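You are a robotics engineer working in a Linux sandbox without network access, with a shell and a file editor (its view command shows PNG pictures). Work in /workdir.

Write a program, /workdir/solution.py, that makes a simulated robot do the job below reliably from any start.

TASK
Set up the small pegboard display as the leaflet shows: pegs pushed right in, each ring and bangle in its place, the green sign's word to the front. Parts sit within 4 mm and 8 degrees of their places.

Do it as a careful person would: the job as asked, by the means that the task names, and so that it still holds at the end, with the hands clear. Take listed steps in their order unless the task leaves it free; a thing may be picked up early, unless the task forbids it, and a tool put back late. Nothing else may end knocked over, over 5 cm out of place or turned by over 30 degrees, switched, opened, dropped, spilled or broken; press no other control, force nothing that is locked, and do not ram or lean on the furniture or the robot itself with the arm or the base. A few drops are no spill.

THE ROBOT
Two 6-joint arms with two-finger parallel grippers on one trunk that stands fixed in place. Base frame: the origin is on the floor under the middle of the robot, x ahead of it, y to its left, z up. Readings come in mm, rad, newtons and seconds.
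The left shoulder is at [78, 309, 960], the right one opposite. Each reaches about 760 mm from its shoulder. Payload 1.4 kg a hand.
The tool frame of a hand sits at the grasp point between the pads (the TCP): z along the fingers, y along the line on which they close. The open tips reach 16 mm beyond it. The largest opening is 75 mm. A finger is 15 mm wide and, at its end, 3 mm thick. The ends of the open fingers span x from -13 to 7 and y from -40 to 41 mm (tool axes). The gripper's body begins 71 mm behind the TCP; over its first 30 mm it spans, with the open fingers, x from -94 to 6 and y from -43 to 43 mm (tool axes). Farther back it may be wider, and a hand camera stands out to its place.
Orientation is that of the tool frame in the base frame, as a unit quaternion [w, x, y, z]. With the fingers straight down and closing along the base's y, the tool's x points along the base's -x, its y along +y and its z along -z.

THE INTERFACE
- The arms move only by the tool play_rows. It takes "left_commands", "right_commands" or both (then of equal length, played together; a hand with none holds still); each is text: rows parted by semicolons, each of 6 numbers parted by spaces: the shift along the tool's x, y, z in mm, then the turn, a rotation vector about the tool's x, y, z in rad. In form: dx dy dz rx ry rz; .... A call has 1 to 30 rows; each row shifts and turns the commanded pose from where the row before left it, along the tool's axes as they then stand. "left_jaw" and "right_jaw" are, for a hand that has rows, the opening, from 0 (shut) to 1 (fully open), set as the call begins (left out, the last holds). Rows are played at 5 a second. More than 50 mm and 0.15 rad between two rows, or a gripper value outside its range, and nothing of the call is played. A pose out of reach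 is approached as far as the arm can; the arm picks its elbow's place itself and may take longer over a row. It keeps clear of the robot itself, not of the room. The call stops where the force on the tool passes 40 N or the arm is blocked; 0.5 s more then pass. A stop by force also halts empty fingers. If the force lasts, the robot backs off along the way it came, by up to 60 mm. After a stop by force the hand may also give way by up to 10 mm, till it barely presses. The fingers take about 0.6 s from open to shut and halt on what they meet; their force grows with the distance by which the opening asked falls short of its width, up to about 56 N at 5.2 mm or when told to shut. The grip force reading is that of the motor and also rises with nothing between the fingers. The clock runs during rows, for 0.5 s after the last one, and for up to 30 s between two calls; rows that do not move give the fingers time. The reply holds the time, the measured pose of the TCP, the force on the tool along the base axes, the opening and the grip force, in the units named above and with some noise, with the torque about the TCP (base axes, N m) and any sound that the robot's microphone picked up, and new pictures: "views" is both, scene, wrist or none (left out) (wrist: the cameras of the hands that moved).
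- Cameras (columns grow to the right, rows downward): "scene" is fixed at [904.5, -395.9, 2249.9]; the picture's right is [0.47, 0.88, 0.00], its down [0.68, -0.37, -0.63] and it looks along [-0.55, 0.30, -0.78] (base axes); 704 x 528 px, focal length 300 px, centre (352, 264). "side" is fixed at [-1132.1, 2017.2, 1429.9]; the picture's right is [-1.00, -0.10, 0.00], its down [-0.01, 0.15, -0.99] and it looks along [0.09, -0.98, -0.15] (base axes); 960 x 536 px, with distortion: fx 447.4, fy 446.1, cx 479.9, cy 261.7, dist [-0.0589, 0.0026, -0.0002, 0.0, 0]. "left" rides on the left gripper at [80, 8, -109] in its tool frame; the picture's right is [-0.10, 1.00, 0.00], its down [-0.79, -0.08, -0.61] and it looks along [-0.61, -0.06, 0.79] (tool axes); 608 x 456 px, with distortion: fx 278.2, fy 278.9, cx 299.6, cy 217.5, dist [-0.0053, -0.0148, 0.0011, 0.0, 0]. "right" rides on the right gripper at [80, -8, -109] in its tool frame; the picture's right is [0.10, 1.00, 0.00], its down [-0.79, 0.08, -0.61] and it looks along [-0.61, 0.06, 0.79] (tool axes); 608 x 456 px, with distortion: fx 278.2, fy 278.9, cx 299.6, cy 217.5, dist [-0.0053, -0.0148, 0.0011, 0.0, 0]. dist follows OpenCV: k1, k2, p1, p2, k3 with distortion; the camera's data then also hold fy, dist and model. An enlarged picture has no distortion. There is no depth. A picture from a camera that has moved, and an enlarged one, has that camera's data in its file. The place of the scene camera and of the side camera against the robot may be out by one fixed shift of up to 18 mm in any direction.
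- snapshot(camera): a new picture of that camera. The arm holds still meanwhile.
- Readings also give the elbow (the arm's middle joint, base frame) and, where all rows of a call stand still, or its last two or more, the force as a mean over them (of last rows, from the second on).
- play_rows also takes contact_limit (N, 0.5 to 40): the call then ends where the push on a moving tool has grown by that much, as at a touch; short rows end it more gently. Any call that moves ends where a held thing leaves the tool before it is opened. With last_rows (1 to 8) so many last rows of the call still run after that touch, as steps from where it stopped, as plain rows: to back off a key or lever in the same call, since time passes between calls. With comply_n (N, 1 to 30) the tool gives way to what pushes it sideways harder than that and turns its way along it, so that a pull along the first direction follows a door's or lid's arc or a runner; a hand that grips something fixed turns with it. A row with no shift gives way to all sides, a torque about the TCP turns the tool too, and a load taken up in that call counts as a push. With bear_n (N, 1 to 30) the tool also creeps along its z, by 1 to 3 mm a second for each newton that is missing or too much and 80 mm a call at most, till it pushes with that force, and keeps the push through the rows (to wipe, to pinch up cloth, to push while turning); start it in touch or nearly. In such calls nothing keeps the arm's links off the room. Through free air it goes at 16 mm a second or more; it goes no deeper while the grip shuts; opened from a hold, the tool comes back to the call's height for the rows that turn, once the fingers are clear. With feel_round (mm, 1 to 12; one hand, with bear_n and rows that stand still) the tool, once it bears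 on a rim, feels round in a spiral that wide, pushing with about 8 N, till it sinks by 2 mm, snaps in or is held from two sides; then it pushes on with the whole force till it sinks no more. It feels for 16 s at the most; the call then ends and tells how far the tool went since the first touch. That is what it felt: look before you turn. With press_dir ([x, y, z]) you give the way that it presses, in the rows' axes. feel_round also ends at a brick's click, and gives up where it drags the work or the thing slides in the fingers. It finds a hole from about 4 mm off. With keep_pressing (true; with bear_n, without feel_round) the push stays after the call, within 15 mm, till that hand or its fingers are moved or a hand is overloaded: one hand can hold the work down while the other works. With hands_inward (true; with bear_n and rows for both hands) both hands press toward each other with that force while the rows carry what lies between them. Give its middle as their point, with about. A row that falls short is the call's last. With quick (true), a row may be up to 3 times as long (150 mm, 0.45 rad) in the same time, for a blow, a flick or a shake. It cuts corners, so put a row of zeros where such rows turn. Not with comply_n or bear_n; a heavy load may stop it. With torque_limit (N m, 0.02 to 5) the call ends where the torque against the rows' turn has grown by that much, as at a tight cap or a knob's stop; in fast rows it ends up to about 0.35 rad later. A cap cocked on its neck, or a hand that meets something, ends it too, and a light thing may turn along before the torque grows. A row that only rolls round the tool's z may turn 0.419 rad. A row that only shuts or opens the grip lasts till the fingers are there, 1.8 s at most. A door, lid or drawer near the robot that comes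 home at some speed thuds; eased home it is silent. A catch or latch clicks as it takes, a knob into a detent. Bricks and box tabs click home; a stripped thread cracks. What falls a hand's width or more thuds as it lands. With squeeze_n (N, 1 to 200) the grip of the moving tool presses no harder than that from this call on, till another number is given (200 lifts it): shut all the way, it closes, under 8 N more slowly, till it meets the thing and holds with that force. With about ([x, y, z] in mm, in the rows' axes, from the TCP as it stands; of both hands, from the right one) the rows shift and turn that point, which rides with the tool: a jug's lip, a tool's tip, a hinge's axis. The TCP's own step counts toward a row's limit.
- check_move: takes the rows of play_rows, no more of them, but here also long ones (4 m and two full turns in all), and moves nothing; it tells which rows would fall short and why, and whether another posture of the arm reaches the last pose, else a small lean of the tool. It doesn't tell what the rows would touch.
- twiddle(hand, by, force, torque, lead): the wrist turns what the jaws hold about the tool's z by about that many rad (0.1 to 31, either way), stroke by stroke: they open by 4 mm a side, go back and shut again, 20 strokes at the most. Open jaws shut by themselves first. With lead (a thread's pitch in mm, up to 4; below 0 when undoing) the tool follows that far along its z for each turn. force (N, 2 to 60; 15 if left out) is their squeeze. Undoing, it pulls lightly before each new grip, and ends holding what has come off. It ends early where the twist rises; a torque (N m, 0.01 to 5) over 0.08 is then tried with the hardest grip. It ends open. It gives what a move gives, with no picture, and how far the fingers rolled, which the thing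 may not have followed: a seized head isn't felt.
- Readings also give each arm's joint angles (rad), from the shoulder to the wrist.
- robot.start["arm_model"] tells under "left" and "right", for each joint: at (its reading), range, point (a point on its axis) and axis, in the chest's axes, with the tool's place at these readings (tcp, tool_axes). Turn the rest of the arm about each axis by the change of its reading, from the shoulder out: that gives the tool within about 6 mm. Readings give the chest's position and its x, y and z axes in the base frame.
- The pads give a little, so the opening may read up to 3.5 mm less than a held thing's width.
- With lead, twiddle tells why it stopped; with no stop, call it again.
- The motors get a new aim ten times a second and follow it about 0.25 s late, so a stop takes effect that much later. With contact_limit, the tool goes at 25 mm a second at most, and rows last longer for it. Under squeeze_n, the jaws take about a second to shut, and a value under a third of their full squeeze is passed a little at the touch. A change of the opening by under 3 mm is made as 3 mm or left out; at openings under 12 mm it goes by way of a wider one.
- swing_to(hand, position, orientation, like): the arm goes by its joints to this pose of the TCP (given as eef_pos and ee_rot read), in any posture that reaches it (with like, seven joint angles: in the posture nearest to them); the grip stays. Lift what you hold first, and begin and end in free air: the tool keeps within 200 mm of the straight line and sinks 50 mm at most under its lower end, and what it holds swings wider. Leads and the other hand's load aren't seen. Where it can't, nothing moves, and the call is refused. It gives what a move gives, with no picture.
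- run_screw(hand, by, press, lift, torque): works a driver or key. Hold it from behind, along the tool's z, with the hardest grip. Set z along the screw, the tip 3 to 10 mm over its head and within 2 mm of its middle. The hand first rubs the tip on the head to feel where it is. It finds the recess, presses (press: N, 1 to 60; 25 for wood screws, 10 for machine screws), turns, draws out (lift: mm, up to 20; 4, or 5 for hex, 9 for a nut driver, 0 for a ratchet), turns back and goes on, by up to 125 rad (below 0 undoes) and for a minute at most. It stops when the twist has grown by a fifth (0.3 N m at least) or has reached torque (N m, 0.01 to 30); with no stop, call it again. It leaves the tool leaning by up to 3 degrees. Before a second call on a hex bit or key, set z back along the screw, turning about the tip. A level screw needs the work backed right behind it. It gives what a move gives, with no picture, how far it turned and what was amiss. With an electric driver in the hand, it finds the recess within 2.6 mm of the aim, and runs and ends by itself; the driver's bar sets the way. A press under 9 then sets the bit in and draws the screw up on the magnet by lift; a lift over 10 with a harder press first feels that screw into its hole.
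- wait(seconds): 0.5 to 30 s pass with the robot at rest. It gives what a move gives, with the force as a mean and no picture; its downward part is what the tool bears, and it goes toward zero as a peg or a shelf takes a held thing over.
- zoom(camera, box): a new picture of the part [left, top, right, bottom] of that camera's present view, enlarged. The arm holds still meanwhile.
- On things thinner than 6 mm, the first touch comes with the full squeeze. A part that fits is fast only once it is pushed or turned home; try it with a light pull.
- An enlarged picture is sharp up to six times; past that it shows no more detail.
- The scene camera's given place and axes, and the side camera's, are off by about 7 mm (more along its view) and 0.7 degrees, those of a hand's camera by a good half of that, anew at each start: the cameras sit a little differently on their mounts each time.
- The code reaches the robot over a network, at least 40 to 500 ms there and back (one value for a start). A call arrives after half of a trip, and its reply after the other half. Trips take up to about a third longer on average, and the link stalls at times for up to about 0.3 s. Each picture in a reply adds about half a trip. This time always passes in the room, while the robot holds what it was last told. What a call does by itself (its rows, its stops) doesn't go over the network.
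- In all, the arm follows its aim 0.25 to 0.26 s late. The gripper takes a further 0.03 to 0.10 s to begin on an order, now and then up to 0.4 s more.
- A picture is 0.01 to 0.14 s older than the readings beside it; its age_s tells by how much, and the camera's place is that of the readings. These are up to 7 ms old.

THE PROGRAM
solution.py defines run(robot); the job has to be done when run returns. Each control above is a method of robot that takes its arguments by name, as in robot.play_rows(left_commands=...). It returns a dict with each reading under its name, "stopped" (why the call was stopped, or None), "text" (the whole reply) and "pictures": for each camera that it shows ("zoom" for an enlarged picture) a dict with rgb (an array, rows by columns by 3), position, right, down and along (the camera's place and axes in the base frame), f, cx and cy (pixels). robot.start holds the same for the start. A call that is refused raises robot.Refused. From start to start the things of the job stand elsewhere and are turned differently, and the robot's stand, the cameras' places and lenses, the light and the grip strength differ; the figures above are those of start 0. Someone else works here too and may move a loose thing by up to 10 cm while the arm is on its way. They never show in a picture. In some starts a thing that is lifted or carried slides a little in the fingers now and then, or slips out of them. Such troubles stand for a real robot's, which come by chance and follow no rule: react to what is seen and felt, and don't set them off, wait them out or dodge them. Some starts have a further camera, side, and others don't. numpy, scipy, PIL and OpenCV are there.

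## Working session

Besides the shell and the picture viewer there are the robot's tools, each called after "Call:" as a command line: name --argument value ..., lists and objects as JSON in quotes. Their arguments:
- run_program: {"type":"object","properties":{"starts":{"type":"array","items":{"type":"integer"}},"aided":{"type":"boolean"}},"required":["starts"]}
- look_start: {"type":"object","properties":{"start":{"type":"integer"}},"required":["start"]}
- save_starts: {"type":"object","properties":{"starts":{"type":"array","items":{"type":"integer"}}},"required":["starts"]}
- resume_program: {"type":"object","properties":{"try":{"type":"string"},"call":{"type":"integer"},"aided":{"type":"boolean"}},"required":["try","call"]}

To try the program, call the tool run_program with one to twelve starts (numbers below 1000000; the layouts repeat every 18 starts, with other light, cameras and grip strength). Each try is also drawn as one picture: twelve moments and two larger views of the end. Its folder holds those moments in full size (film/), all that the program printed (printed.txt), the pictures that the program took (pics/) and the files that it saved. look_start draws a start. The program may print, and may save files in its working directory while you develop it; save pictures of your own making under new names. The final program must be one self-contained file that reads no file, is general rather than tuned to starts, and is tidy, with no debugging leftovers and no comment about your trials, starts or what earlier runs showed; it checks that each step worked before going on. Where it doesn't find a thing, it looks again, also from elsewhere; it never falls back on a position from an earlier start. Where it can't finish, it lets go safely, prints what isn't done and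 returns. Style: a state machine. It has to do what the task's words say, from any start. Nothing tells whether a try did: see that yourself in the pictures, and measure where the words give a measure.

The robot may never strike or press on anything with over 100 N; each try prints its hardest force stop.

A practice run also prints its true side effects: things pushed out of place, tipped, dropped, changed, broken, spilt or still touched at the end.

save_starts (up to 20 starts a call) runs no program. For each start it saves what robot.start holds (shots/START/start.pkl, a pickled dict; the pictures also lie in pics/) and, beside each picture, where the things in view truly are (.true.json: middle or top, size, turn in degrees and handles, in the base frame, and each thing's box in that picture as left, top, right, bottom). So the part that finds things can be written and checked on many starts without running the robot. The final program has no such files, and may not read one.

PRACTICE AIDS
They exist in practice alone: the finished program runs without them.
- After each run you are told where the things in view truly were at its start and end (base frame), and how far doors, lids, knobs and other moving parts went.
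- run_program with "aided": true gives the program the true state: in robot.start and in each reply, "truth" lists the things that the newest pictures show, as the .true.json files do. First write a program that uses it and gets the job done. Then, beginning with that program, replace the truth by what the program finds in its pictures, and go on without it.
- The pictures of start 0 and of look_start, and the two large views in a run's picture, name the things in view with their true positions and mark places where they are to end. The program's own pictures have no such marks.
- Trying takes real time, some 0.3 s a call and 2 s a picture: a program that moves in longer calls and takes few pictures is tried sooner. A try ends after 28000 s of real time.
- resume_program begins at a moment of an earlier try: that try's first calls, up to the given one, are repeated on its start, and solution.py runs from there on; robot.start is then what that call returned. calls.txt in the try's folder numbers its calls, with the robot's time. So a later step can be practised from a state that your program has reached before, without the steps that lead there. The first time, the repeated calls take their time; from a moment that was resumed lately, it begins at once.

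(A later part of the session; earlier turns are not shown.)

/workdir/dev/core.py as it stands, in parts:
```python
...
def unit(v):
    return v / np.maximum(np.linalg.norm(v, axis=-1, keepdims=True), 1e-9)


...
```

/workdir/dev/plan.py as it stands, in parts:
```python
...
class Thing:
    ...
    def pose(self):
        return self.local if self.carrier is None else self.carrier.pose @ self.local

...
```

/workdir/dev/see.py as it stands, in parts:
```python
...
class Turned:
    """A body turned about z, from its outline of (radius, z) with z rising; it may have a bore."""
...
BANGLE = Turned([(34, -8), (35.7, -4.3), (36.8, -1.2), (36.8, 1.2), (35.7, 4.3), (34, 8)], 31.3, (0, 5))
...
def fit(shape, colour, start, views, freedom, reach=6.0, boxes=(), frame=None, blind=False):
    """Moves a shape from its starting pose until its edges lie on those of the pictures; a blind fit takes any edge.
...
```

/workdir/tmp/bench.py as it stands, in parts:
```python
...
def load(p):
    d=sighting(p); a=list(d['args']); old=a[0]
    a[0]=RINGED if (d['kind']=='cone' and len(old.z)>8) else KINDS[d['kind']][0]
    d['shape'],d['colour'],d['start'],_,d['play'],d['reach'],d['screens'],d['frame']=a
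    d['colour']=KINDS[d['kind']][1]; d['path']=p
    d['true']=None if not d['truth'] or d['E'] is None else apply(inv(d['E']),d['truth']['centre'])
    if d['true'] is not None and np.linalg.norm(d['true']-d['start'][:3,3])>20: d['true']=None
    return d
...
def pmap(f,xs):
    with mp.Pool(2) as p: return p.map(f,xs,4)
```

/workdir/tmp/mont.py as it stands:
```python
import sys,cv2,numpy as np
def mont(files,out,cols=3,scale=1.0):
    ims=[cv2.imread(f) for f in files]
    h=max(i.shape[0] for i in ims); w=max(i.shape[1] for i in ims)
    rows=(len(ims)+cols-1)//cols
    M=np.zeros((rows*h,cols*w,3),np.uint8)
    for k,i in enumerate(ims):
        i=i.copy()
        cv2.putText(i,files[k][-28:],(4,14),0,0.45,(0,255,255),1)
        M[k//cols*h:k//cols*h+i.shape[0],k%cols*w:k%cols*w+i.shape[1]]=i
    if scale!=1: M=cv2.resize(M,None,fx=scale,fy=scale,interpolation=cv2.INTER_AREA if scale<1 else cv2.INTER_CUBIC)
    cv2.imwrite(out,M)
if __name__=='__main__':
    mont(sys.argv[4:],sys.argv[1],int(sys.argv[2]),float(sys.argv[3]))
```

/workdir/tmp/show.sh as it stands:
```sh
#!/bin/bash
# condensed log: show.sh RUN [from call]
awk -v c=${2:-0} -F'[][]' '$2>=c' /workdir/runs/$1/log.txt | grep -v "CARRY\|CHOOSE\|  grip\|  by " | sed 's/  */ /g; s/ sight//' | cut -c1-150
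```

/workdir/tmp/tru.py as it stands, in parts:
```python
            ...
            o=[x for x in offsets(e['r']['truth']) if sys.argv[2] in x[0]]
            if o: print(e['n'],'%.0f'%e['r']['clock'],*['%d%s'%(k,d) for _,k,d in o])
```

```bash
cd /workdir && sed -i "s/'%.0f'%e\['r'\]\['clock'\],//" tmp/tru.py && python tmp/tru.py 060_start44 bangle 1195 1470 | awk '{k=$0; sub(/^[0-9]+ /,"",k); if(k!=p) print; p=k}' | cut -c1-120 | head -70;  python tmp/tru.py 060_start44 peg 300 1470 | awk '{k=$0; sub(/^[0-9]+ /,"",k); if(k!=p) print; p=k}' | tail -32 | cut -c1-150
```

```text
1195 0[ 0.8 -3.1 -1.5]
1205 0[-0.9 -1.6 -1.5]
1206 0[ 0.4 -0.9 -1.5]
1213 0[-2.   1.8 10.5]
1216 0[0.9 1.1 9.5]
1217 0[0.9 1.1 7.5]
1218 0[1.1 2.  6.5]
1219 0[0.9 1.1 5.5]
1220 0[-0.1  1.3  4.5]
1221 0[-0.6 -0.6 -0.5]
1223 0[ 1.1 -2.1 -1.5]
1240 0[ 0.1 -1.8 -1.5]
1241 0[ 1.1 -2.1 -1.5]
1249 0[-4.9  2.6 10.5]
1252 0[-2.7  3.1  9.5]
1253 0[-1.   1.6  9.5]
1254 0[-1.3  0.6  9.5]
1256 0[0.9 1.1 7.5]
1258 0[1.1 2.  7.5]
1259 0[0.9 1.1 7.5]
1260 0[0.9 1.1 5.5]
1261 0[0.6 0.1 5.5]
1262 0[-0.6 -0.6  2.5]
1263 0[0.6 0.1 3.5]
1264 0[0.6 0.1 4.5]
1265 0[ 0.4 -0.9 -0.5]
1267 0[ 1.3 -1.1 -1.5]
1291 0[ 1.3 -1.1 -1.5] 1[-3.   3.1 10.5]
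1292 0[ 1.3 -1.1 -1.5] 1[-3.   3.1  9.5]
1294 0[ 1.3 -1.1 -1.5] 1[-2.1  2.8  3.5]
1295 0[ 1.3 -1.1 -1.5] 1[-1.1  2.6  3.5]
1297 0[ 1.3 -1.1 -1.5] 1[-0.4  1.3  3.5]
1298 0[ 1.3 -1.1 -1.5] 1[-0.6  0.4 -1.5]
1300 0[ 1.3 -1.1 -1.5] 1[ 0.3  0.1 -1.5]
1309 1[ 0.3  0.1 -1.5]
1329 1[ 0.3  0.1 -1.5] 2[ 0.   0.1 13.5]
1332 1[ 0.3  0.1 -1.5] 2[-0.2 -0.8  8.5]
1333 1[ 0.3  0.1 -1.5] 2[ 0.5 -2.1  8.5]
1335 1[ 0.3  0.1 -1.5] 2[ 1.4 -2.3  6.5]
1336 1[ 0.3  0.1 -1.5] 2[ 1.2 -3.3  5.5]
1337 1[ 0.3  0.1 -1.5] 2[ 1.4 -2.3  3.5]
1338 1[ 0.3  0.1 -1.5] 2[ 1.4 -2.3  1.5]
1340 1[ 0.3  0.1 -1.5] 2[ 2.7  2.5 -1.5]
1355 1[ 0.3  0.1 -1.5] 2[ 1.  -0.1  0.5]
1356 1[ 0.3  0.1 -1.5] 2[ 1.  -0.1  7.5]
1357 1[ 0.3  0.1 -1.5]
1363 1[ 0.3  0.1 -1.5] 2[0.3 1.1 9.5]
1366 1[ 0.3  0.1 -1.5] 2[0.3 1.1 4.5]
1367 1[ 0.3  0.1 -1.5] 2[0.  0.1 2.5]
1368 1[ 0.3  0.1 -1.5] 2[ 1.  -0.1  2.5]
1369 1[ 0.3  0.1 -1.5] 2[ 1.  -0.1  5.5]
1370 1[ 0.3  0.1 -1.5] 2[ 1.7 -1.4  1.5]
1371 1[ 0.3  0.1 -1.5] 2[ 1.  -0.1  1.5]
1372 1[ 0.3  0.1 -1.5] 2[ 1.4 -2.3  1.5]
1374 1[ 0.3  0.1 -1.5] 2[ 1.7 -1.4  1.5]
1375 1[ 0.3  0.1 -1.5] 2[ 2.  -0.4  2.5]
1376 1[ 0.3  0.1 -1.5] 2[ 2.  -0.4  0.5]
1377 1[ 0.3  0.1 -1.5] 2[ 3.4  1.3 -1.5]
1401 3[ 0.1  4.2 12.5] 1[ 0.3  0.1 -1.5] 2[ 3.4  1.3 -1.5]
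1402 3[ 0.1  4.2 11.5] 1[ 0.3  0.1 -1.5] 2[ 3.4  1.3 -1.5]
1404 3[ 0.8  3.  10.5] 1[ 0.3  0.1 -1.5] 2[ 3.4  1.3 -1.5]
1405 3[3.4 1.3 8.5] 1[ 0.3  0.1 -1.5] 2[ 3.4  1.3 -1.5]
1406 3[3.4 1.3 9.5] 1[ 0.3  0.1 -1.5] 2[ 3.4  1.3 -1.5]
1408 3[ 2.1 -3.6  6.5] 1[ 0.3  0.1 -1.5] 2[ 3.4  1.3 -1.5]
1409 3[ 2.4 -2.6  3.5] 1[ 0.3  0.1 -1.5] 2[ 3.4  1.3 -1.5]
1411 3[ 3.4 -2.8 -0.5] 1[ 0.3  0.1 -1.5] 2[ 3.4  1.3 -1.5]
1413 3[ 4.9 -1.2 -1.5] 1[ 0.3  0.1 -1.5] 2[ 3.4  1.3 -1.5]
1414 3[ 4.6 -2.1 -1.5] 1[ 0.3  0.1 -1.5] 2[ 3.4  1.3 -1.5]
1437 3[ 4.6 -2.1 -1.5] 0[ 1.3 -1.1 -1.5] 1[ 0.3  0.1 -1.5]
733 2[-2.4 -0.7 -1.5] 1[-0.5 -0.5 -1.5] 0[-0.6  0.2 -1.5]
743 2[-2.4 -0.7 -0.5] 1[-0.5 -0.5 -0.5] 0[-0.6  0.2 -0.5] 3[-12.2  -1.    0.5]
746 2[-2.4 -0.7 -0.5] 1[-0.5 -0.5 -0.5] 0[-0.6  0.2 -0.5] 3[-4.  -1.   0.5]
747 2[-2.4 -0.7 -0.5] 1[-0.5 -0.5 -0.5] 0[-0.6  0.2 -0.5] 3[-3.  -1.3  0.5]
750 2[-2.4 -0.7 -0.5] 1[-0.5 -0.5 -0.5] 0[-0.6  0.2 -0.5] 3[-3.  -1.3 -0.5]
756 2[-2.4 -0.7 -1.5] 1[-1.5 -0.3 -1.5] 0[-1.6  0.4 -1.5] 3[-4.  -1.  -1.5]
757 2[-2.4 -0.7 -1.5] 1[-0.5 -0.5 -1.5] 0[-0.6  0.2 -1.5] 3[-4.2 -2.  -1.5]
811 2[-2.4 -0.7 -1.5] 4[-13.2  -1.5  -0.5] 1[-0.5 -0.5 -1.5] 0[-0.6  0.2 -1.5] 3[-3.  -1.3 -1.5]
814 2[-2.4 -0.7 -0.5] 4[-4.9 -1.5  0.5] 1[-0.5 -0.5 -0.5] 0[-0.6  0.2 -0.5] 3[-3.3 -2.2 -0.5]
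816 2[-2.4 -0.7 -1.5] 4[-4.9 -1.5 -0.5] 1[-0.5 -0.5 -1.5] 0[-0.6  0.2 -1.5] 3[-3.3 -2.2 -1.5]
817 2[-2.4 -0.7 -0.5] 4[-4.9 -1.5  0.5] 1[-0.5 -0.5 -0.5] 0[-0.6  0.2 -0.5] 3[-3.3 -2.2 -0.5]
818 2[-2.4 -0.7 -0.5] 4[-4.9 -1.5 -0.5] 1[-0.5 -0.5 -0.5] 0[-0.6  0.2 -0.5] 3[-3.3 -2.2 -0.5]
823 2[-2.2  0.2 -1.5] 4[ 0.7  0.2 -0.5] 1[-0.3  0.5 -1.5] 0[-1.6  0.4 -1.5] 3[-2.1 -1.5 -1.5]
824 2[-2.4 -0.7 -1.5] 4[-0.5 -0.5 -1.5] 1[-0.3  0.5 -1.5] 0[-0.6  0.2 -1.5] 3[-3.  -1.3 -1.5]
872 5[-11.9  -1.5   0.5] 2[-2.4 -0.7 -0.5] 4[-0.5 -0.5 -0.5] 1[-0.3  0.5 -0.5] 0[-0.6  0.2 -0.5] 3[-3.  -1.3 -0.5]
873 5[-11.9  -1.5  -0.5] 2[-2.4 -0.7 -1.5] 4[-0.5 -0.5 -1.5] 1[-0.3  0.5 -1.5] 0[-0.6  0.2 -1.5] 3[-3.  -1.3 -1.5]
875 5[-3.4 -0.5 -0.5] 2[-3.4 -0.5 -1.5] 4[-0.5 -0.5 -1.5] 1[-1.3  0.7 -1.5] 0[-1.6  0.4 -1.5] 3[-3.  -1.3 -1.5]
878 5[-2.4 -0.7 -0.5] 2[-2.4 -0.7 -1.5] 4[-0.5 -0.5 -1.5] 1[-0.3  0.5 -1.5] 0[-0.6  0.2 -1.5] 3[-3.  -1.3 -1.5]
879 5[-2.4 -0.7 -0.5] 2[-2.4 -0.7 -0.5] 4[-0.5 -0.5 -0.5] 1[-0.3  0.5 -0.5] 0[-0.6  0.2 -0.5] 3[-3.  -1.3 -0.5]
884 5[ 1.3  0.5 -0.5] 2[-2.1 -0.7 -1.5] 4[ 0.4 -0.2 -0.5] 1[-1.8 -0.7 -1.5] 0[-2.4 -0.4 -1.5] 3[-2.7 -1.4 -1.5]
885 5[-0.6  1.  -1.5] 2[-2.8  0.6 -1.5] 4[-0.5  0.  -1.5] 1[-0.5  0.  -1.5] 0[-1.2  0.3 -1.5] 3[-3.7 -1.1 -1.5]
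938 5[ 0.4  0.8 -0.5] 2[-1.8  0.3 -0.5] 4[-0.5  0.  -0.5] 1[-0.5  0.  -0.5] 0[-1.2  0.3 -0.5] 3[-3.7 -1.1 -0.5]
940 5[ 0.4  0.8 -1.5] 2[-1.8  0.3 -1.5] 4[-0.5  0.  -1.5] 1[-0.5  0.  -1.5] 0[-0.2  0.  -1.5] 3[-2.7 -1.4 -1.5]
1010 5[ 0.4  0.8 -1.5] 2[-1.8  0.3 -1.5] 4[-0.5  0.  -1.5] 1[-0.5  0.  -2.5] 0[-0.2  0.  -2.5] 3[-2.7 -1.4 -1.5]
1011 5[ 0.1 -0.2 -1.5] 2[-1.8  0.3 -1.5] 4[-0.5  0.  -1.5] 1[-0.5  0.  -2.5] 0[-0.2  0.  -2.5] 3[-2.7 -1.4 -1.5]
1012 5[ 0.1 -0.2 -1.5] 2[-1.8  0.3 -1.5] 4[-0.5  0.  -1.5] 1[-0.5  0.  -1.5] 0[-0.2  0.  -2.5] 3[-2.7 -1.4 -1.5]
1143 5[ 0.4  0.8 -0.5] 2[-1.8  0.3 -0.5] 4[-0.5  0.  -0.5] 1[-0.5  0.  -0.5] 0[-1.2  0.3 -0.5] 3[-3.7 -1.1 -0.5]
1145 5[-0.8  0.  -1.5] 2[-2.1 -0.7 -1.5] 4[-1.5  0.3 -1.5] 1[-0.5  0.  -2.5] 0[-1.2  0.3 -2.5] 3[-4.6 -0.9 -1.5]
1191 5[-0.8  0.  -1.5] 2[-2.1 -0.7 -1.5] 4[-1.5  0.3 -1.5] 1[-0.5  0.  -2.5] 0[-1.2  0.3 -2.5] 3[-4.6 -0.9 -2.5]
1240 5[-0.8  0.  -1.5] 2[-2.1 -0.7 -1.5] 4[-1.8 -0.7 -1.5] 1[-0.5  0.  -2.5] 0[-1.2  0.3 -2.5] 3[-4.6 -0.9 -2.5]
1413 5[-0.8  0.  -1.5] 2[-2.1 -0.7 -2.5] 4[-1.8 -0.7 -1.5] 1[-0.3  1.  -2.5] 0[-1.2  0.3 -2.5] 3[-4.6 -0.9 -2.5]
1414 5[-0.8  0.  -1.5] 2[-2.1 -0.7 -2.5] 4[-1.8 -0.7 -1.5] 1[-0.3  1.  -1.5] 0[-1.2  0.3 -2.5] 3[-4.6 -0.9 -2.5]
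```

```bash
cd /workdir && bash tmp/show.sh 060_start44 1355 | head -44 | cut -c1-130; python tmp/mont.py tmp/m.png 3 0.8 runs/060_start44/s1{195,304,381,40?,417}.jpg
```

```text
[1359] pink held sup 0.70/0.89 n 140 d [-2.5 -0.5 -1.1] [-3.2 3.5 0.6] err [-1.4 0.1 0.3]
[1359] PLACE pink 2161s
[1362] board sup 0.65/0.65 n 177 d [-0.3 1.6 0.5] [-0. -0.1 0.1] err [-0.5 -0.3 0.7]
[1362] pink held sup 0.67/0.88 n 140 d [ 0.2 -0.2 -0.2] [-0.1 0.5 -0. ] err [-0.7 0.2 0.7]
[1365] board sup 0.67/0.73 n 143 d [ 0.2 -0.2 -0.2] [0. 0.1 0.1] err [-0.3 -0.5 0.5]
[1365] pink held sup 0.75/0.92 n 119 d [ 0.1 -0.2 -0.5] [-0.7 -0.9 0. ] err [-1.3 -0.5 0.6]
[1374] settle 0.64 in 8
[1379] CHECK pink 2183s
[1381] board sup 0.70/0.77 n 171 d [-0.2 0.5 0.3] [ 0. -0.3 0.1] err [-0.5 -0. 0.8]
[1381] pink sup 0.79/0.90 n 223 d [ 0.9 1.6 -0.7] [ 1.4 -6. 2.3] err [-2.6 -0.8 1. ]
[1381] misfit 2.0 mm 6.6 deg [ 1.25 1.34 -0.74]
[1381] PICK purple 2185s
[1385] purple sup 0.88/0.89 n 232 d [ 0.1 -0. 1.1] [-0. -0.2 -0.1] err [-0. -0.4 1.3]
[1388] purple sup 0.84/0.90 n 212 d [ 0.2 -0.1 0.2] [0.4 0.3 0.8] err [ 0.2 -0.4 1.5]
[1392] settle 0.88 in 3
[1397] purple held sup 0.81/0.81 n 161 d [-3.4 0.9 -2.5] [ 1.8 0.6 -1.1] err [-0.1 0.2 1.3]
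[1397] PLACE purple 2200s
[1400] board sup 0.51/0.58 n 203 d [-1.2 1.6 -0.5] [ 0.1 0. -0.1] err [-1.7 1.6 0.2]
[1400] purple held sup 0.67/0.92 n 158 d [ 0.8 0.5 -1. ] [ 1.1 -0.1 0.1] err [-2.9 -0.1 -0.3]
[1403] board sup 0.60/0.70 n 109 d [ 0.7 -0.9 -0.3] [ 0.1 -0.3 0.4] err [-1. 0.7 -0.1]
[1403] purple held sup 0.63/0.92 n 131 d [ 0.1 -0. -0. ] [ 0. -0. 0.] err [-2.5 -0.4 -0.4]
[1405] settle 0.58 in 2
[1407] board sup 0.62/0.70 n 106 d [ 0.5 -0.4 0.5] [-0.1 0.3 -0.2] err [-0.5 0.2 0.4]
[1407] purple held sup 0.63/0.84 n 134 d [-1. -0.7 0.6] [-0.8 -1.8 -0.2] err [-1.8 -0.4 0.2]
[1410] settle 0.62 in 2
[1415] CHECK purple 2226s
[1417] board sup 0.66/0.84 n 107 d [-1.1 1.3 0. ] [ 0.1 -0.3 -0.1] err [-1.7 1.5 0.4]
[1417] purple sup 0.77/0.89 n 207 d [ 1.2 -1.2 -0.6] [ 1.2 -4.3 0.2] err [-4. 1.4 0.3]
[1417] misfit 1.8 mm 4.4 deg [ 0.8 -1.51 -0.58]
[1417] PICK sign 2228s
[1422] sign sup 0.96/0.96 n 168 d [0.9 0.5 0.7] [-0.1 0.4 -0. ] 
[1425] sign sup 0.70/0.90 n 172 d [-0.3 0.5 -0.2] [-0.4 -0.1 0. ] 
[1428] settle 0.78 in 2
[1433] sign held sup 0.69/0.87 n 75 d [-0.4 0.5 0.6] [ 0.5 -0.2 0.3] 
[1433] PLACE sign 2245s
[1437] board sup 0.84/0.92 n 352 d [ 1.1 -0.6 0.3] [-0.2 0.2 0.2] err [-0.6 0.9 0.7]
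[1437] sign held sup 0.79/0.88 n 292 d [ 1.6 -0.3 -1.1] [-0.9 -0.1 0.6] 
[1440] board sup 0.86/0.92 n 352 d [-0.1 -0.4 0. ] [-0.1 0. -0.2] err [-0.8 0.6 0.7]
[1440] sign held sup 0.77/0.87 n 304 d [-0.2 -0.5 0.7] [-0. -0. -0.] 
[1441] settle 0.74 in 1
[1443] board sup 0.86/0.93 n 350 d [ 0.1 -0.1 0. ] [-0. 0. -0.1] err [-0.6 0.5 0.7]
[1443] sign held sup 0.77/0.87 n 305 d [ 0.5 -0.1 0.2] [ 0.6 0. -0.4] 
[1448] settle 2.65 in 4
[1458] board sup 0.83/0.88 n 274 d [ 0.3 0.2 -0.1] [ 0.1 -0. 0.1] err [-0.3 0.7 0.7]
```

View /workdir/tmp/m.png

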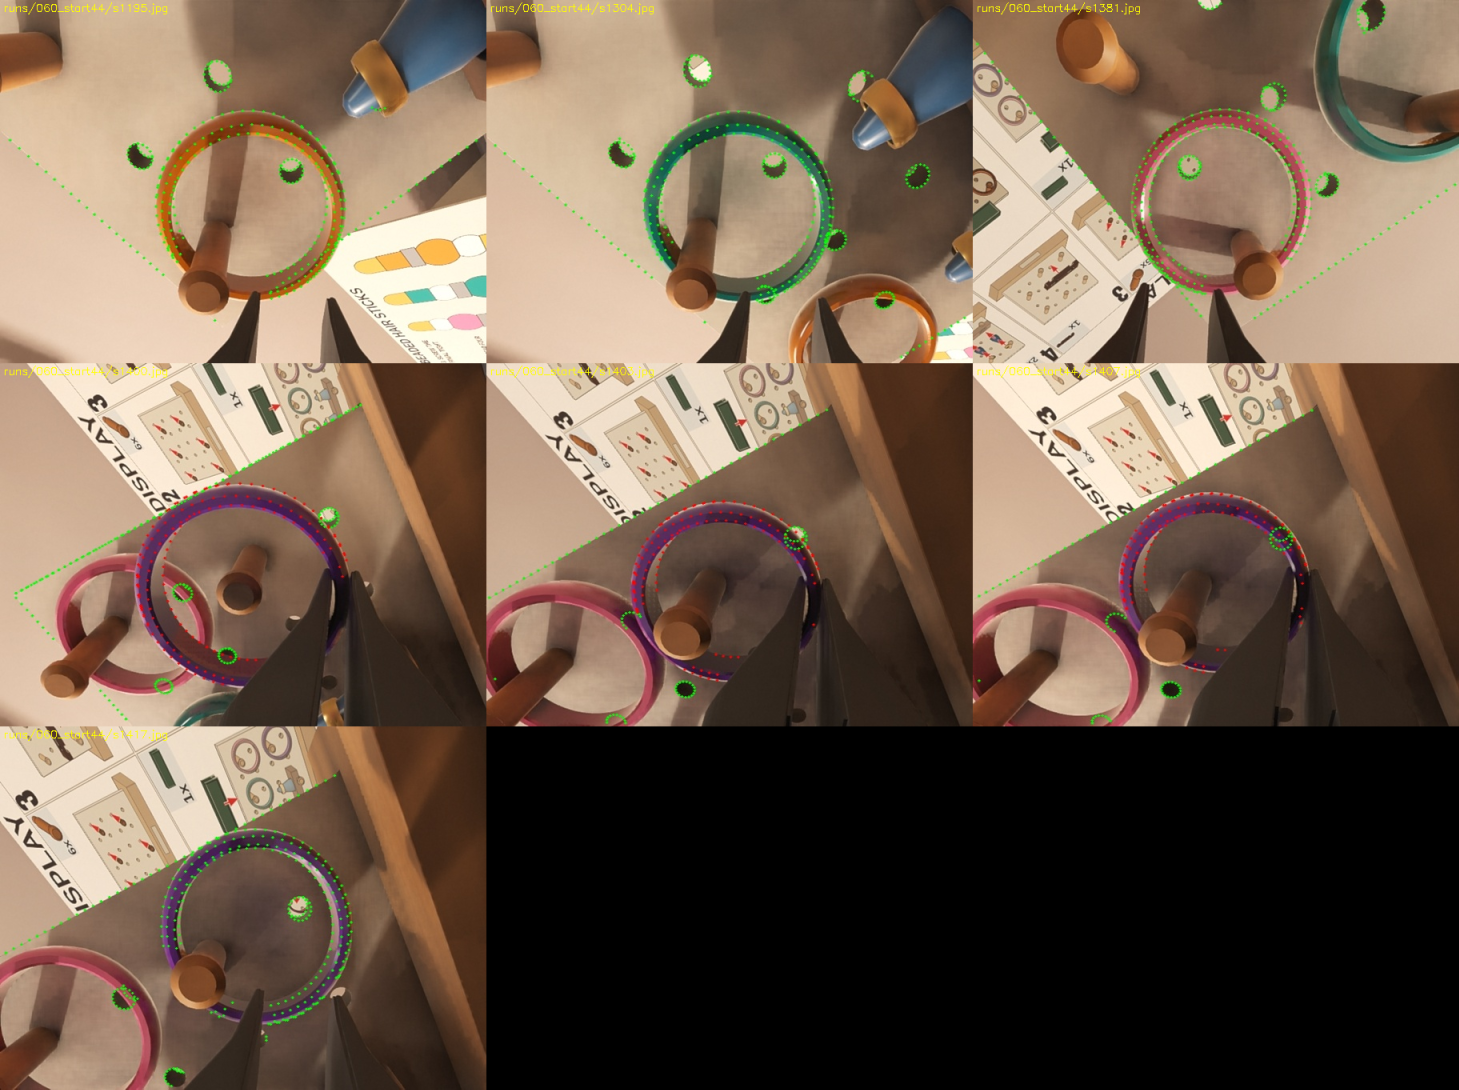

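```bash
cd /workdir/tmp && export OMP_NUM_THREADS=1 OPENBLAS_NUM_THREADS=1 && cat > b5.py <<'E'
from bench import *
fs=[p for c in('orange','teal','pink','purple') for p in glob.glob('/workdir/runs/060*/sights/*_%s.pkl'%c)]
M={'now':BANGLE,
 'o37':Turned([(34.2,-8),(35.9,-4.3),(37,-1.2),(37,1.2),(35.9,4.3),(34.2,8)],31.3,(0,5)),
 'b31':Turned([(34,-8),(35.7,-4.3),(36.8,-1.2),(36.8,1.2),(35.7,4.3),(34,8)],30.9,(0,5)),
 'b32':Turned([(34,-8),(35.7,-4.3),(36.8,-1.2),(36.8,1.2),(35.7,4.3),(34,8)],31.8,(0,5)),
 'big':Turned([(34.5,-8),(36.2,-4.3),(37.3,-1.2),(37.3,1.2),(36.2,4.3),(34.5,8)],31.7,(0,5))}
def one(p):
    d=load(p)
    if d['true'] is None: return None
    v=d['view']; ray=unit(d['true']-v.eye); dist=np.linalg.norm(d['true']-v.eye)
    b=glob.glob(p.rsplit('_',1)[0]+'_board.pkl'); off=0
    if b:
        e=load(b[0]); off=(e['pose'][:3,3]-e['true'])@ray
    out=[]
    for m in M.values():
        f=fit(m,d['colour'],d['pose'],[v],(5,5,5,4,4,4),2.0,d['screens'],d['pose'])
        out+=[(f.pose[:3,3]-d['true'])@ray-off,f.merit]
    return d['kind'],(1+d['held'] if b else 0 if not d['held'] else 3),dist,abs(ray@d['pose'][:3,2]),out,d['truth']['size'],d['truth'].get('tilt')
R=[r for r in pmap(one,fs) if r]
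print(R[0][5])
for g,n in enumerate(('table','hung','held at board','held')):
  for c in('orange','teal','pink','purple'):
    a=np.array([[r[2],r[3]]+r[4] for r in R if r[1]==g and r[0]==c])
    if len(a): print(n,c,len(a),np.median(a,0).round(2),'sd',a[:,2].std().round(1))
print([r[6] for r in R if r[1]==1])
E
python b5.py; python - <<'E'
import pickle
for r in (44,45,50,51,54):
    l=pickle.load(open('/workdir/runs/060_start%d/log.pkl'%r,'rb'))
    t=[e for e in l if e['r'].get('truth')][-1]['r']['truth']
    print([(x['name'].split()[-1],x.get('tilt')) for x in t])
E
```

```text
[74.0, 74.0, 16.0]
table orange 18 [176.13   0.88  -1.62   0.82  -1.06   0.83  -1.84   0.82  -0.73   0.76   0.59   0.82] sd 1.1
table teal 12 [182.56   0.89  -1.73   0.88  -1.2    0.9   -2.37   0.9   -0.89   0.87   0.13   0.89] sd 0.9
table pink 10 [181.75   0.93  -2.44   0.84  -1.77   0.85  -2.78   0.84  -1.33   0.8   -0.07   0.85] sd 0.4
table purple 15 [179.88   0.69  -2.32   0.82  -1.4    0.82  -2.46   0.84  -0.97   0.8    0.11   0.82] sd 1.7
hung orange 9 [184.04   0.93  -1.65   0.75  -0.41   0.77  -1.11   0.8   -0.76   0.78   0.64   0.76] sd 0.5
hung teal 6 [185.18   0.94  -2.26   0.77  -1.31   0.78  -2.37   0.79  -1.31   0.78   0.32   0.77] sd 0.4
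hung pink 5 [190.85   0.99  -2.88   0.81  -2.33   0.81  -3.39   0.82  -1.77   0.82  -0.48   0.82] sd 1.1
hung purple 3 [190.83   0.99  -1.56   0.77  -1.04   0.77  -2.01   0.75  -0.44   0.78   0.15   0.8 ] sd 0.5
held at board orange 22 [150.18   0.82  -1.04   0.77  -0.33   0.78  -0.78   0.78  -0.54   0.75   0.8    0.77] sd 0.7
held at board teal 12 [150.18   0.82  -1.71   0.77  -1.03   0.79  -1.41   0.79  -1.19   0.77   0.15   0.76] sd 0.7
held at board pink 13 [152.53   0.88  -1.38   0.81  -1.11   0.82  -1.59   0.8   -0.94   0.81   0.08   0.81] sd 0.6
held at board purple 12 [150.49   0.44  -1.44   0.76  -0.85   0.78  -1.44   0.8   -0.86   0.76  -0.05   0.75] sd 1.1
held orange 9 [151.33   0.82  -1.6    0.74  -0.83   0.75  -1.38   0.75  -0.75   0.71   0.04   0.74] sd 1.7
held teal 6 [150.47   0.82  -2.16   0.81  -1.12   0.82  -2.     0.81  -1.29   0.78  -0.26   0.81] sd 0.9
held pink 5 [154.84   0.9   -1.9    0.79  -1.72   0.76  -2.3    0.75  -1.28   0.79  -0.28   0.78] sd 0.8
held purple 9 [152.11   0.9   -2.24   0.77  -1.69   0.76  -1.77   0.78  -1.3    0.74  -0.31   0.78] sd 1.3
[93, 93, 93, 93, 93, 93, 93, 93, 92, 93, 93, 93, 93, 92, 93, 93, 93, 93, 93, 93, 93, 93, 93]
[('foot', 0), ('pegboard', 1), ('peg', 93), ('peg', 93), ('peg', 93), ('peg', 93), ('peg', 93), ('peg', 93), ('shelf', 3), ('cone', 3), ('ring', 4), ('cone', 3), ('ring', 1), ('bangle', 93), ('bangle', 93), ('bangle', 93)]
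[('foot', 0), ('pegboard', 1), ('peg', 94), ('peg', 93), ('peg', 93), ('peg', 94), ('peg', 93), ('peg', 93), ('shelf', 4), ('cone', 4), ('ring', 9), ('cone', 4), ('ring', 4), ('bangle', 91), ('bangle', 93), ('bangle', 93)]
[('foot', 0), ('pegboard', 1), ('peg', 93), ('peg', 92), ('peg', 93), ('peg', 94), ('peg', 94), ('peg', 93), ('shelf', 4), ('cone', 4), ('ring', 3), ('cone', 13), ('ring', 21), ('bangle', 91), ('bangle', 93), ('bangle', 93)]
[('foot', 0), ('pegboard', 0), ('peg', 93), ('peg', 93), ('peg', 93), ('peg', 93), ('peg', 93), ('peg', 93), ('shelf', 3), ('cone', 3), ('cone', 3), ('ring', 6), ('bangle', 93), ('bangle', 93), ('bangle', 93), ('bangle', 93)]
[('foot', 0), ('pegboard', 1), ('peg', 93), ('peg', 93), ('peg', 93), ('peg', 94), ('peg', 94), ('peg', 93), ('shelf', 4), ('cone', 4), ('ring', 4), ('cone', 4), ('ring', 10), ('bangle', 91), ('bangle', 93), ('bangle', 93)]
```

```bash
cd /workdir && python - <<'E'
import pickle
for r in (44,45,50,51,54):
    l=pickle.load(open('/workdir/runs/060_start%d/log.pkl'%r,'rb')); p=None; out=[]
    for e in l:
        t=e['r'].get('truth')
        if not t: continue
        s=[(x.get('tilt')) for x in t if 'cone' in x['name'] or 'band' in x['name']]
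        if len(s)==4 and (p is None or max(abs(a-b) for a,b in zip(s,p))>1): out.append('%d:%s'%(e['n'],','.join(map(str,s)))); p=s
    print(r,' '.join(out))
E
for r in 45 50 54; do grep "PICK\|CHECK\|PLACE" runs/060_start$r/log.txt | grep "ring\|cone\|purple" | awk '{printf "%s%s%s ",$1,substr($2,1,2),$3}'; echo; done
```

```text
44 1:0,0,0,0 116:2,0,0,0 126:0,0,0,0 159:0,0,2,0 167:0,0,0,0 975:0,0,0,3 1001:6,0,0,6 1002:4,0,0,1 1054:3,2,0,1 1056:3,0,0,1 1079:3,2,0,1 1086:3,0,0,1 1108:3,2,0,1 1128:3,3,2,1 1142:3,2,0,1 1143:3,3,2,1 1145:3,5,3,1
45 1:0,0,0,0 799:3,2,4,4 807:3,1,6,4 820:3,9,3,4
50 1:0,0,0,0 123:0,0,2,0 140:0,0,0,0 843:2,2,0,0 883:3,3,0,4 886:3,3,0,0 938:3,3,0,3 958:3,3,3,3 968:2,2,12,20 1022:4,3,13,22
51 1:0,0,0,0 703:0,2,0,0 725:0,2,3,0 853:3,2,3,2 859:4,2,3,4 870:3,2,3,6
54 5:0,0,0,0 118:0,0,2,0 130:0,0,0,0 844:0,4,3,0 876:0,4,3,2 881:0,4,3,7 896:3,4,3,10 897:1,4,3,8 910:2,4,3,10 919:0,4,3,4 935:0,4,3,7 940:13,4,3,16 941:5,4,3,8 944:2,4,3,6 947:2,4,3,8 952:4,4,4,10
[621]PIring [636]PLring [661]CHring [663]PIcone [679]PLcone [701]CHcone [703]PIring [719]PLring [744]CHring [746]PIcone [762]PLcone [779]PIcone [795]PLcone [822]CHcone [920]PIpurple [934]PLpurple [954]PIpurple [972]PLpurple 
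[107]PIcone [126]PLcone [788]PIring [803]PLring [827]CHring [829]PIcone [846]PLcone [862]CHcone [864]PIring [882]PLring [899]PIring [918]PLring [940]CHring [942]PIcone [957]PLcone [970]CHcone [1187]PIpurple [1205]PLpurple 
[107]PIcone [121]PLcone [705]PIring [720]PLring [754]PLring [774]PLring [799]CHring [801]PIcone [819]PLcone [836]CHcone [838]PIring [856]PLring [883]CHring [885]PIcone [899]PLcone [923]PIcone [939]PLcone [954]CHcone [1105]PIpurple [1119]PLpurple [1138]CHpurple [1140]PIpurple [1160]PLpurple 
```

```bash
cd /workdir && bash tmp/show.sh 060_start50 942 | head -22 | cut -c1-120; python tmp/tru.py 060_start50 cone 957 975; bash tmp/show.sh 060_start54 720 | head -50 | cut -c1-120; python tmp/mont.py tmp/m.png 4 0.6 runs/060_start50/s09[456]*.jpg runs/060_start50/s0972.jpg runs/060_start54/s0{7[2-9],80,88}*.jpg
```

```text
[942] cone sup 0.71/0.71 n 181 d [ 2.5 0.2 -0.6] [-0.4 0.8 -0.9] err [ 2. 1.1 -0.8]
[942] ring sup 0.97/0.96 n 91 d [-0.2 -0. 0.3] [-1.6 0.5 -0. ] err [ 1.9 1.2 -0.6]
[942] misfit 0.3 mm 1.7 deg [-0.15 0.16 0.26]
[942] PICK cone 1618s
[946] cone sup 0.85/0.85 n 130 d [-1.1 -0. 0.6] [-0.1 -0.2 0.4] err [ 0.9 1. -0.3]
[949] cone sup 0.78/0.78 n 131 d [-0. -0.1 0.7] [ 0.3 0.3 -0.7] err [0.9 0.9 0.5]
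[952] settle 0.76 in 2
[957] cone held sup 0.86/0.86 n 88 d [-0.8 -0.1 0.5] [-0.1 -0.1 -0.1] err [ 1.6 0.1 -0.8]
[957] PLACE cone 1633s
[960] board FAILED sup 0.83/1.00 n 12 d [1.1 1.2 0. ] [-0. 0.1 0.2] err [ 0.5 0.5 -0.1]
[960] shelf sup 0.92/0.96 n 95 d [ 1.1 1.7 -0.3] [-0.1 0.8 0.2] err [ 0.3 1.4 -1.4]
[960] cone held sup 0.71/0.71 n 41 d [-0.1 0. 0.5] [-0.6 1.1 -0.6] err [ 1.4 1.1 -0.7]
[963] board FAILED sup 0.93/1.00 n 15 d [0.8 0.9 0.1] [-0.1 0.4 0.1] err [ 0.2 0.2 -0.1]
[963] shelf sup 0.79/0.92 n 48 d [ 0.3 -0.3 0.3] [ 0.4 -0.7 0.5] err [ 0.6 1.1 -1. ]
[963] cone held FAILED sup 0.00/0.00 n 0 d [0. 0. 0.] [0. 0. 0.] err [ 1.1 0.6 -0.9]
[963] cone held FAILED sup 0.00/0.00 n 0 d [0. 0. 0.] [0. 0. 0.] err [ 1.1 0.6 -0.9]
[965] settle 0.51 in 1
[970] CHECK cone 1655s
[972] board sup 1.00/1.00 n 31 d [ 0.3 -0.3 -0.2] [ 0.1 -0.2 0.1] err [ 0.7 -1.1 -0.3]
[972] shelf sup 0.81/0.95 n 119 d [-1.4 -0.7 -0.6] [ 0.3 -0.7 -0.4] err [ 0.7 0. -0.9]
[972] cone sup 0.62/0.62 n 42 d [-1.1 -1.8 -0.1] [-1. -2. -0.] err [ 0.1 -1.7 -1.7]
[972] misfit 2.1 mm 2.2 deg [-1.54 -1.41 0.02]
957 0[-1.  -1.9 -3.5]
958 0[-1.  -1.9 -3.5]
959 0[-1.  -1.9 -3.5]
960 0[-1.  -1.9 -3.5]
961 0[-1.  -1.9 -3.5] 1[-1.4  0.2  8.5]
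962 0[-1.  -1.9 -3.5] 1[-1.4  0.2  8.5]
963 0[-1.  -1.9 -3.5] 1[-1.4  0.2  8.5]
964 0[-1.  -1.9 -3.5] 1[-0.5 -0.1  3.5]
965 0[-1.  -1.9 -3.5] 1[-0.5 -0.1  2.5]
966 0[-1.9 -1.6 -3.5] 1[ 1.2 -1.6  0.5]
967 0[-1.9 -1.6 -3.5] 1[ 1.2 -1.6  0.5]
968 0[-1.  -1.9 -2.5] 1[-1.1 -2.  -1.5]
969 0[-1.3 -2.8 -3.5] 1[-2.  -1.7 -2.5]
970 0[-1.3 -2.8 -3.5] 1[-2.  -1.7 -2.5]
971 0[-1.3 -2.8 -3.5] 1[-2.  -1.7 -2.5]
972 0[-1.3 -2.8 -3.5] 1[-2.  -1.7 -2.5]
973 0[-1.3 -2.8 -3.5] 1[-2.  -1.7 -2.5]
974 0[-1.3 -2.8 -3.5] 1[-2.  -1.7 -2.5]
975 0[-1.3 -2.8 -3.5] 1[-2.  -1.7 -2.5]
[720] ring held sup 0.76/0.84 n 67 d [ 0.3 0.2 -0.1] [ 0.1 -0.4 -0.2] err [1.1 0.9 0.6]
[720] PLACE ring 1338s
[723] cone sup 0.96/0.94 n 80 d [ 1.5 2.4 -0.1] [ 0.4 0.5 -0. ] err [ 2.3 2.7 -0.3]
[723] ring held sup 0.86/0.88 n 66 d [ 0.1 -0.2 0.2] [ 0.5 0.8 -0.5] err [1.1 0.9 0.5]
[726] cone sup 1.00/0.96 n 70 d [-0.6 0.2 0.2] [-0. -0. 0.] err [ 1.6 2.8 -0.1]
[726] ring held sup 0.81/0.87 n 67 d [-0. -0.3 -0.1] [ 0.4 -0.2 -0.3] err [1.4 1.3 0.2]
[729] settle 1.06 in 3
[731] cone sup 1.00/1.00 n 69 d [ 0.5 -0.2 0.2] [-0. 0. -0.] err [2.1 2.6 0.2]
[731] ring held sup 0.81/0.88 n 67 d [ 0.2 0.6 -0.5] [-0.8 -0.7 0.8] err [ 0.6 1.7 -0. ]
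[744] settle 0.67 in 12
[749] settle 8.71 in 4
[749] TROUBLE the ring does not come to rest over its place ['place', 'lower']
[749] RECOVER ring 1370s
[754] ring held sup 0.82/0.90 n 67 d [ 0. -0.1 0. ] [ 0.1 2.7 -0.1] err [1. 1.6 0.3]
[754] PLACE ring 1375s
[758] cone sup 0.96/0.96 n 72 d [ 0.6 0. -0.4] [-0.1 0.1 0. ] err [ 2.7 2.6 -0.2]
[758] ring held sup 0.79/0.90 n 67 d [ 0.1 0. -0. ] [-0.1 -0.1 0.1] err [ 0.7 1.4 -0.3]
[761] cone sup 1.00/1.00 n 61 d [-1.1 -0.2 0.1] [ 0.1 0.1 -0.1] err [ 1.6 2.4 -0.1]
[761] ring held sup 0.76/0.88 n 68 d [ 0.1 -0.1 -0.3] [ 0.1 -0. -0.1] err [0.4 1.2 0.3]
[769] settle 4.45 in 7
[769] TROUBLE the ring does not come to rest over its place ['place', 'lower']
[769] RECOVER ring 1390s
[774] ring held sup 0.78/0.93 n 67 d [-0.2 0.1 0.3] [-0.1 -0. 0.1] err [-0. 2.2 0.9]
[774] PLACE ring 1396s
[778] cone sup 0.95/0.86 n 66 d [-0.9 -3.5 0.1] [-0. -0. 0.] err [ 2.7 2.9 -0. ]
[778] ring held sup 0.85/0.93 n 68 d [ 0.1 -0.1 0. ] [ 0.1 0.1 -0.1] err [0.8 1. 0.5]
[781] cone sup 0.98/0.98 n 61 d [-0.9 -1. 0.3] [-0. -0. 0.] err [1.8 1.9 0.3]
[781] ring held sup 0.76/0.88 n 68 d [ 0.1 -0.2 -0.3] [ 0.2 -0.1 -0.3] err [1. 0.5 0.9]
[787] settle 0.58 in 5
[794] settle 0.57 in 6
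[799] CHECK ring 1424s
[801] cone sup 0.73/0.73 n 158 d [ 2.9 1.6 -0.4] [-0.1 0.6 -0.3] err [ 3.7 2.5 -0.1]
[801] ring sup 0.93/0.99 n 96 d [-0.5 -0.4 -0. ] [-2.7 4.2 0. ] err [ 2.3 2.2 -0.1]
[801] misfit 0.7 mm 5.0 deg [-0.09 -0.65 -0.02]
[801] PICK cone 1427s
[808] cone sup 0.73/0.73 n 131 d [-2.6 -2.5 0.2] [ 0.2 0.4 -0.5] err [ 1.1 -0. 0.1]
[811] cone sup 0.78/0.78 n 125 d [0. 0.3 0.8] [-0.8 0.7 1.7] err [1.2 0.3 1. ]
[814] settle 0.38 in 2
[819] cone held sup 0.94/0.94 n 84 d [0.2 0.4 0.1] [0.5 0.4 0.3] err [1.8 0.1 1.4]
[819] PLACE cone 1450s
[823] board sup 0.92/0.92 n 39 d [-0.3 -1.2 0.2] [ 0.3 -0.5 0.1] err [ 0.2 -1.2 -0.1]
[823] shelf sup 0.98/0.93 n 130 d [-0.7 0.1 -0.6] [-0.8 0.8 -0.1] err [-0.1 -1. -1.2]
[823] cone held sup 0.74/0.74 n 47 d [1.7 0.6 0.7] [ 0.6 -0.4 0.4] err [1.1 0.3 2. ]
[826] board sup 0.85/0.86 n 66 d [0.3 1.1 0.1] [0. 0.1 0.2] err [ 0.5 -0. 0. ]
[826] shelf sup 0.88/0.97 n 100 d [-0.1 0.1 -0. ] [ 0. -0.7 0.1] err [-0.1 0. -1.1]
[826] cone held sup 0.78/0.78 n 45 d [-2.4 0.3 2.9] [ 0.4 -0.8 0.3] err [ 0.3 0.2 -2.6]
[831] settle 0.69 in 4
[836] CHECK cone 1481s
[838] board sup 0.98/0.98 n 51 d [-0.3 -1.1 0. ] [ 0.1 -0. -0.1] err [ 0.3 -1.1 0. ]
[838] shelf sup 0.90/0.95 n 131 d [ 0.2 -0.1 -0.4] [ 0.2 -0.9 -0.4] err [-0.1 -1. -0.4]
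```

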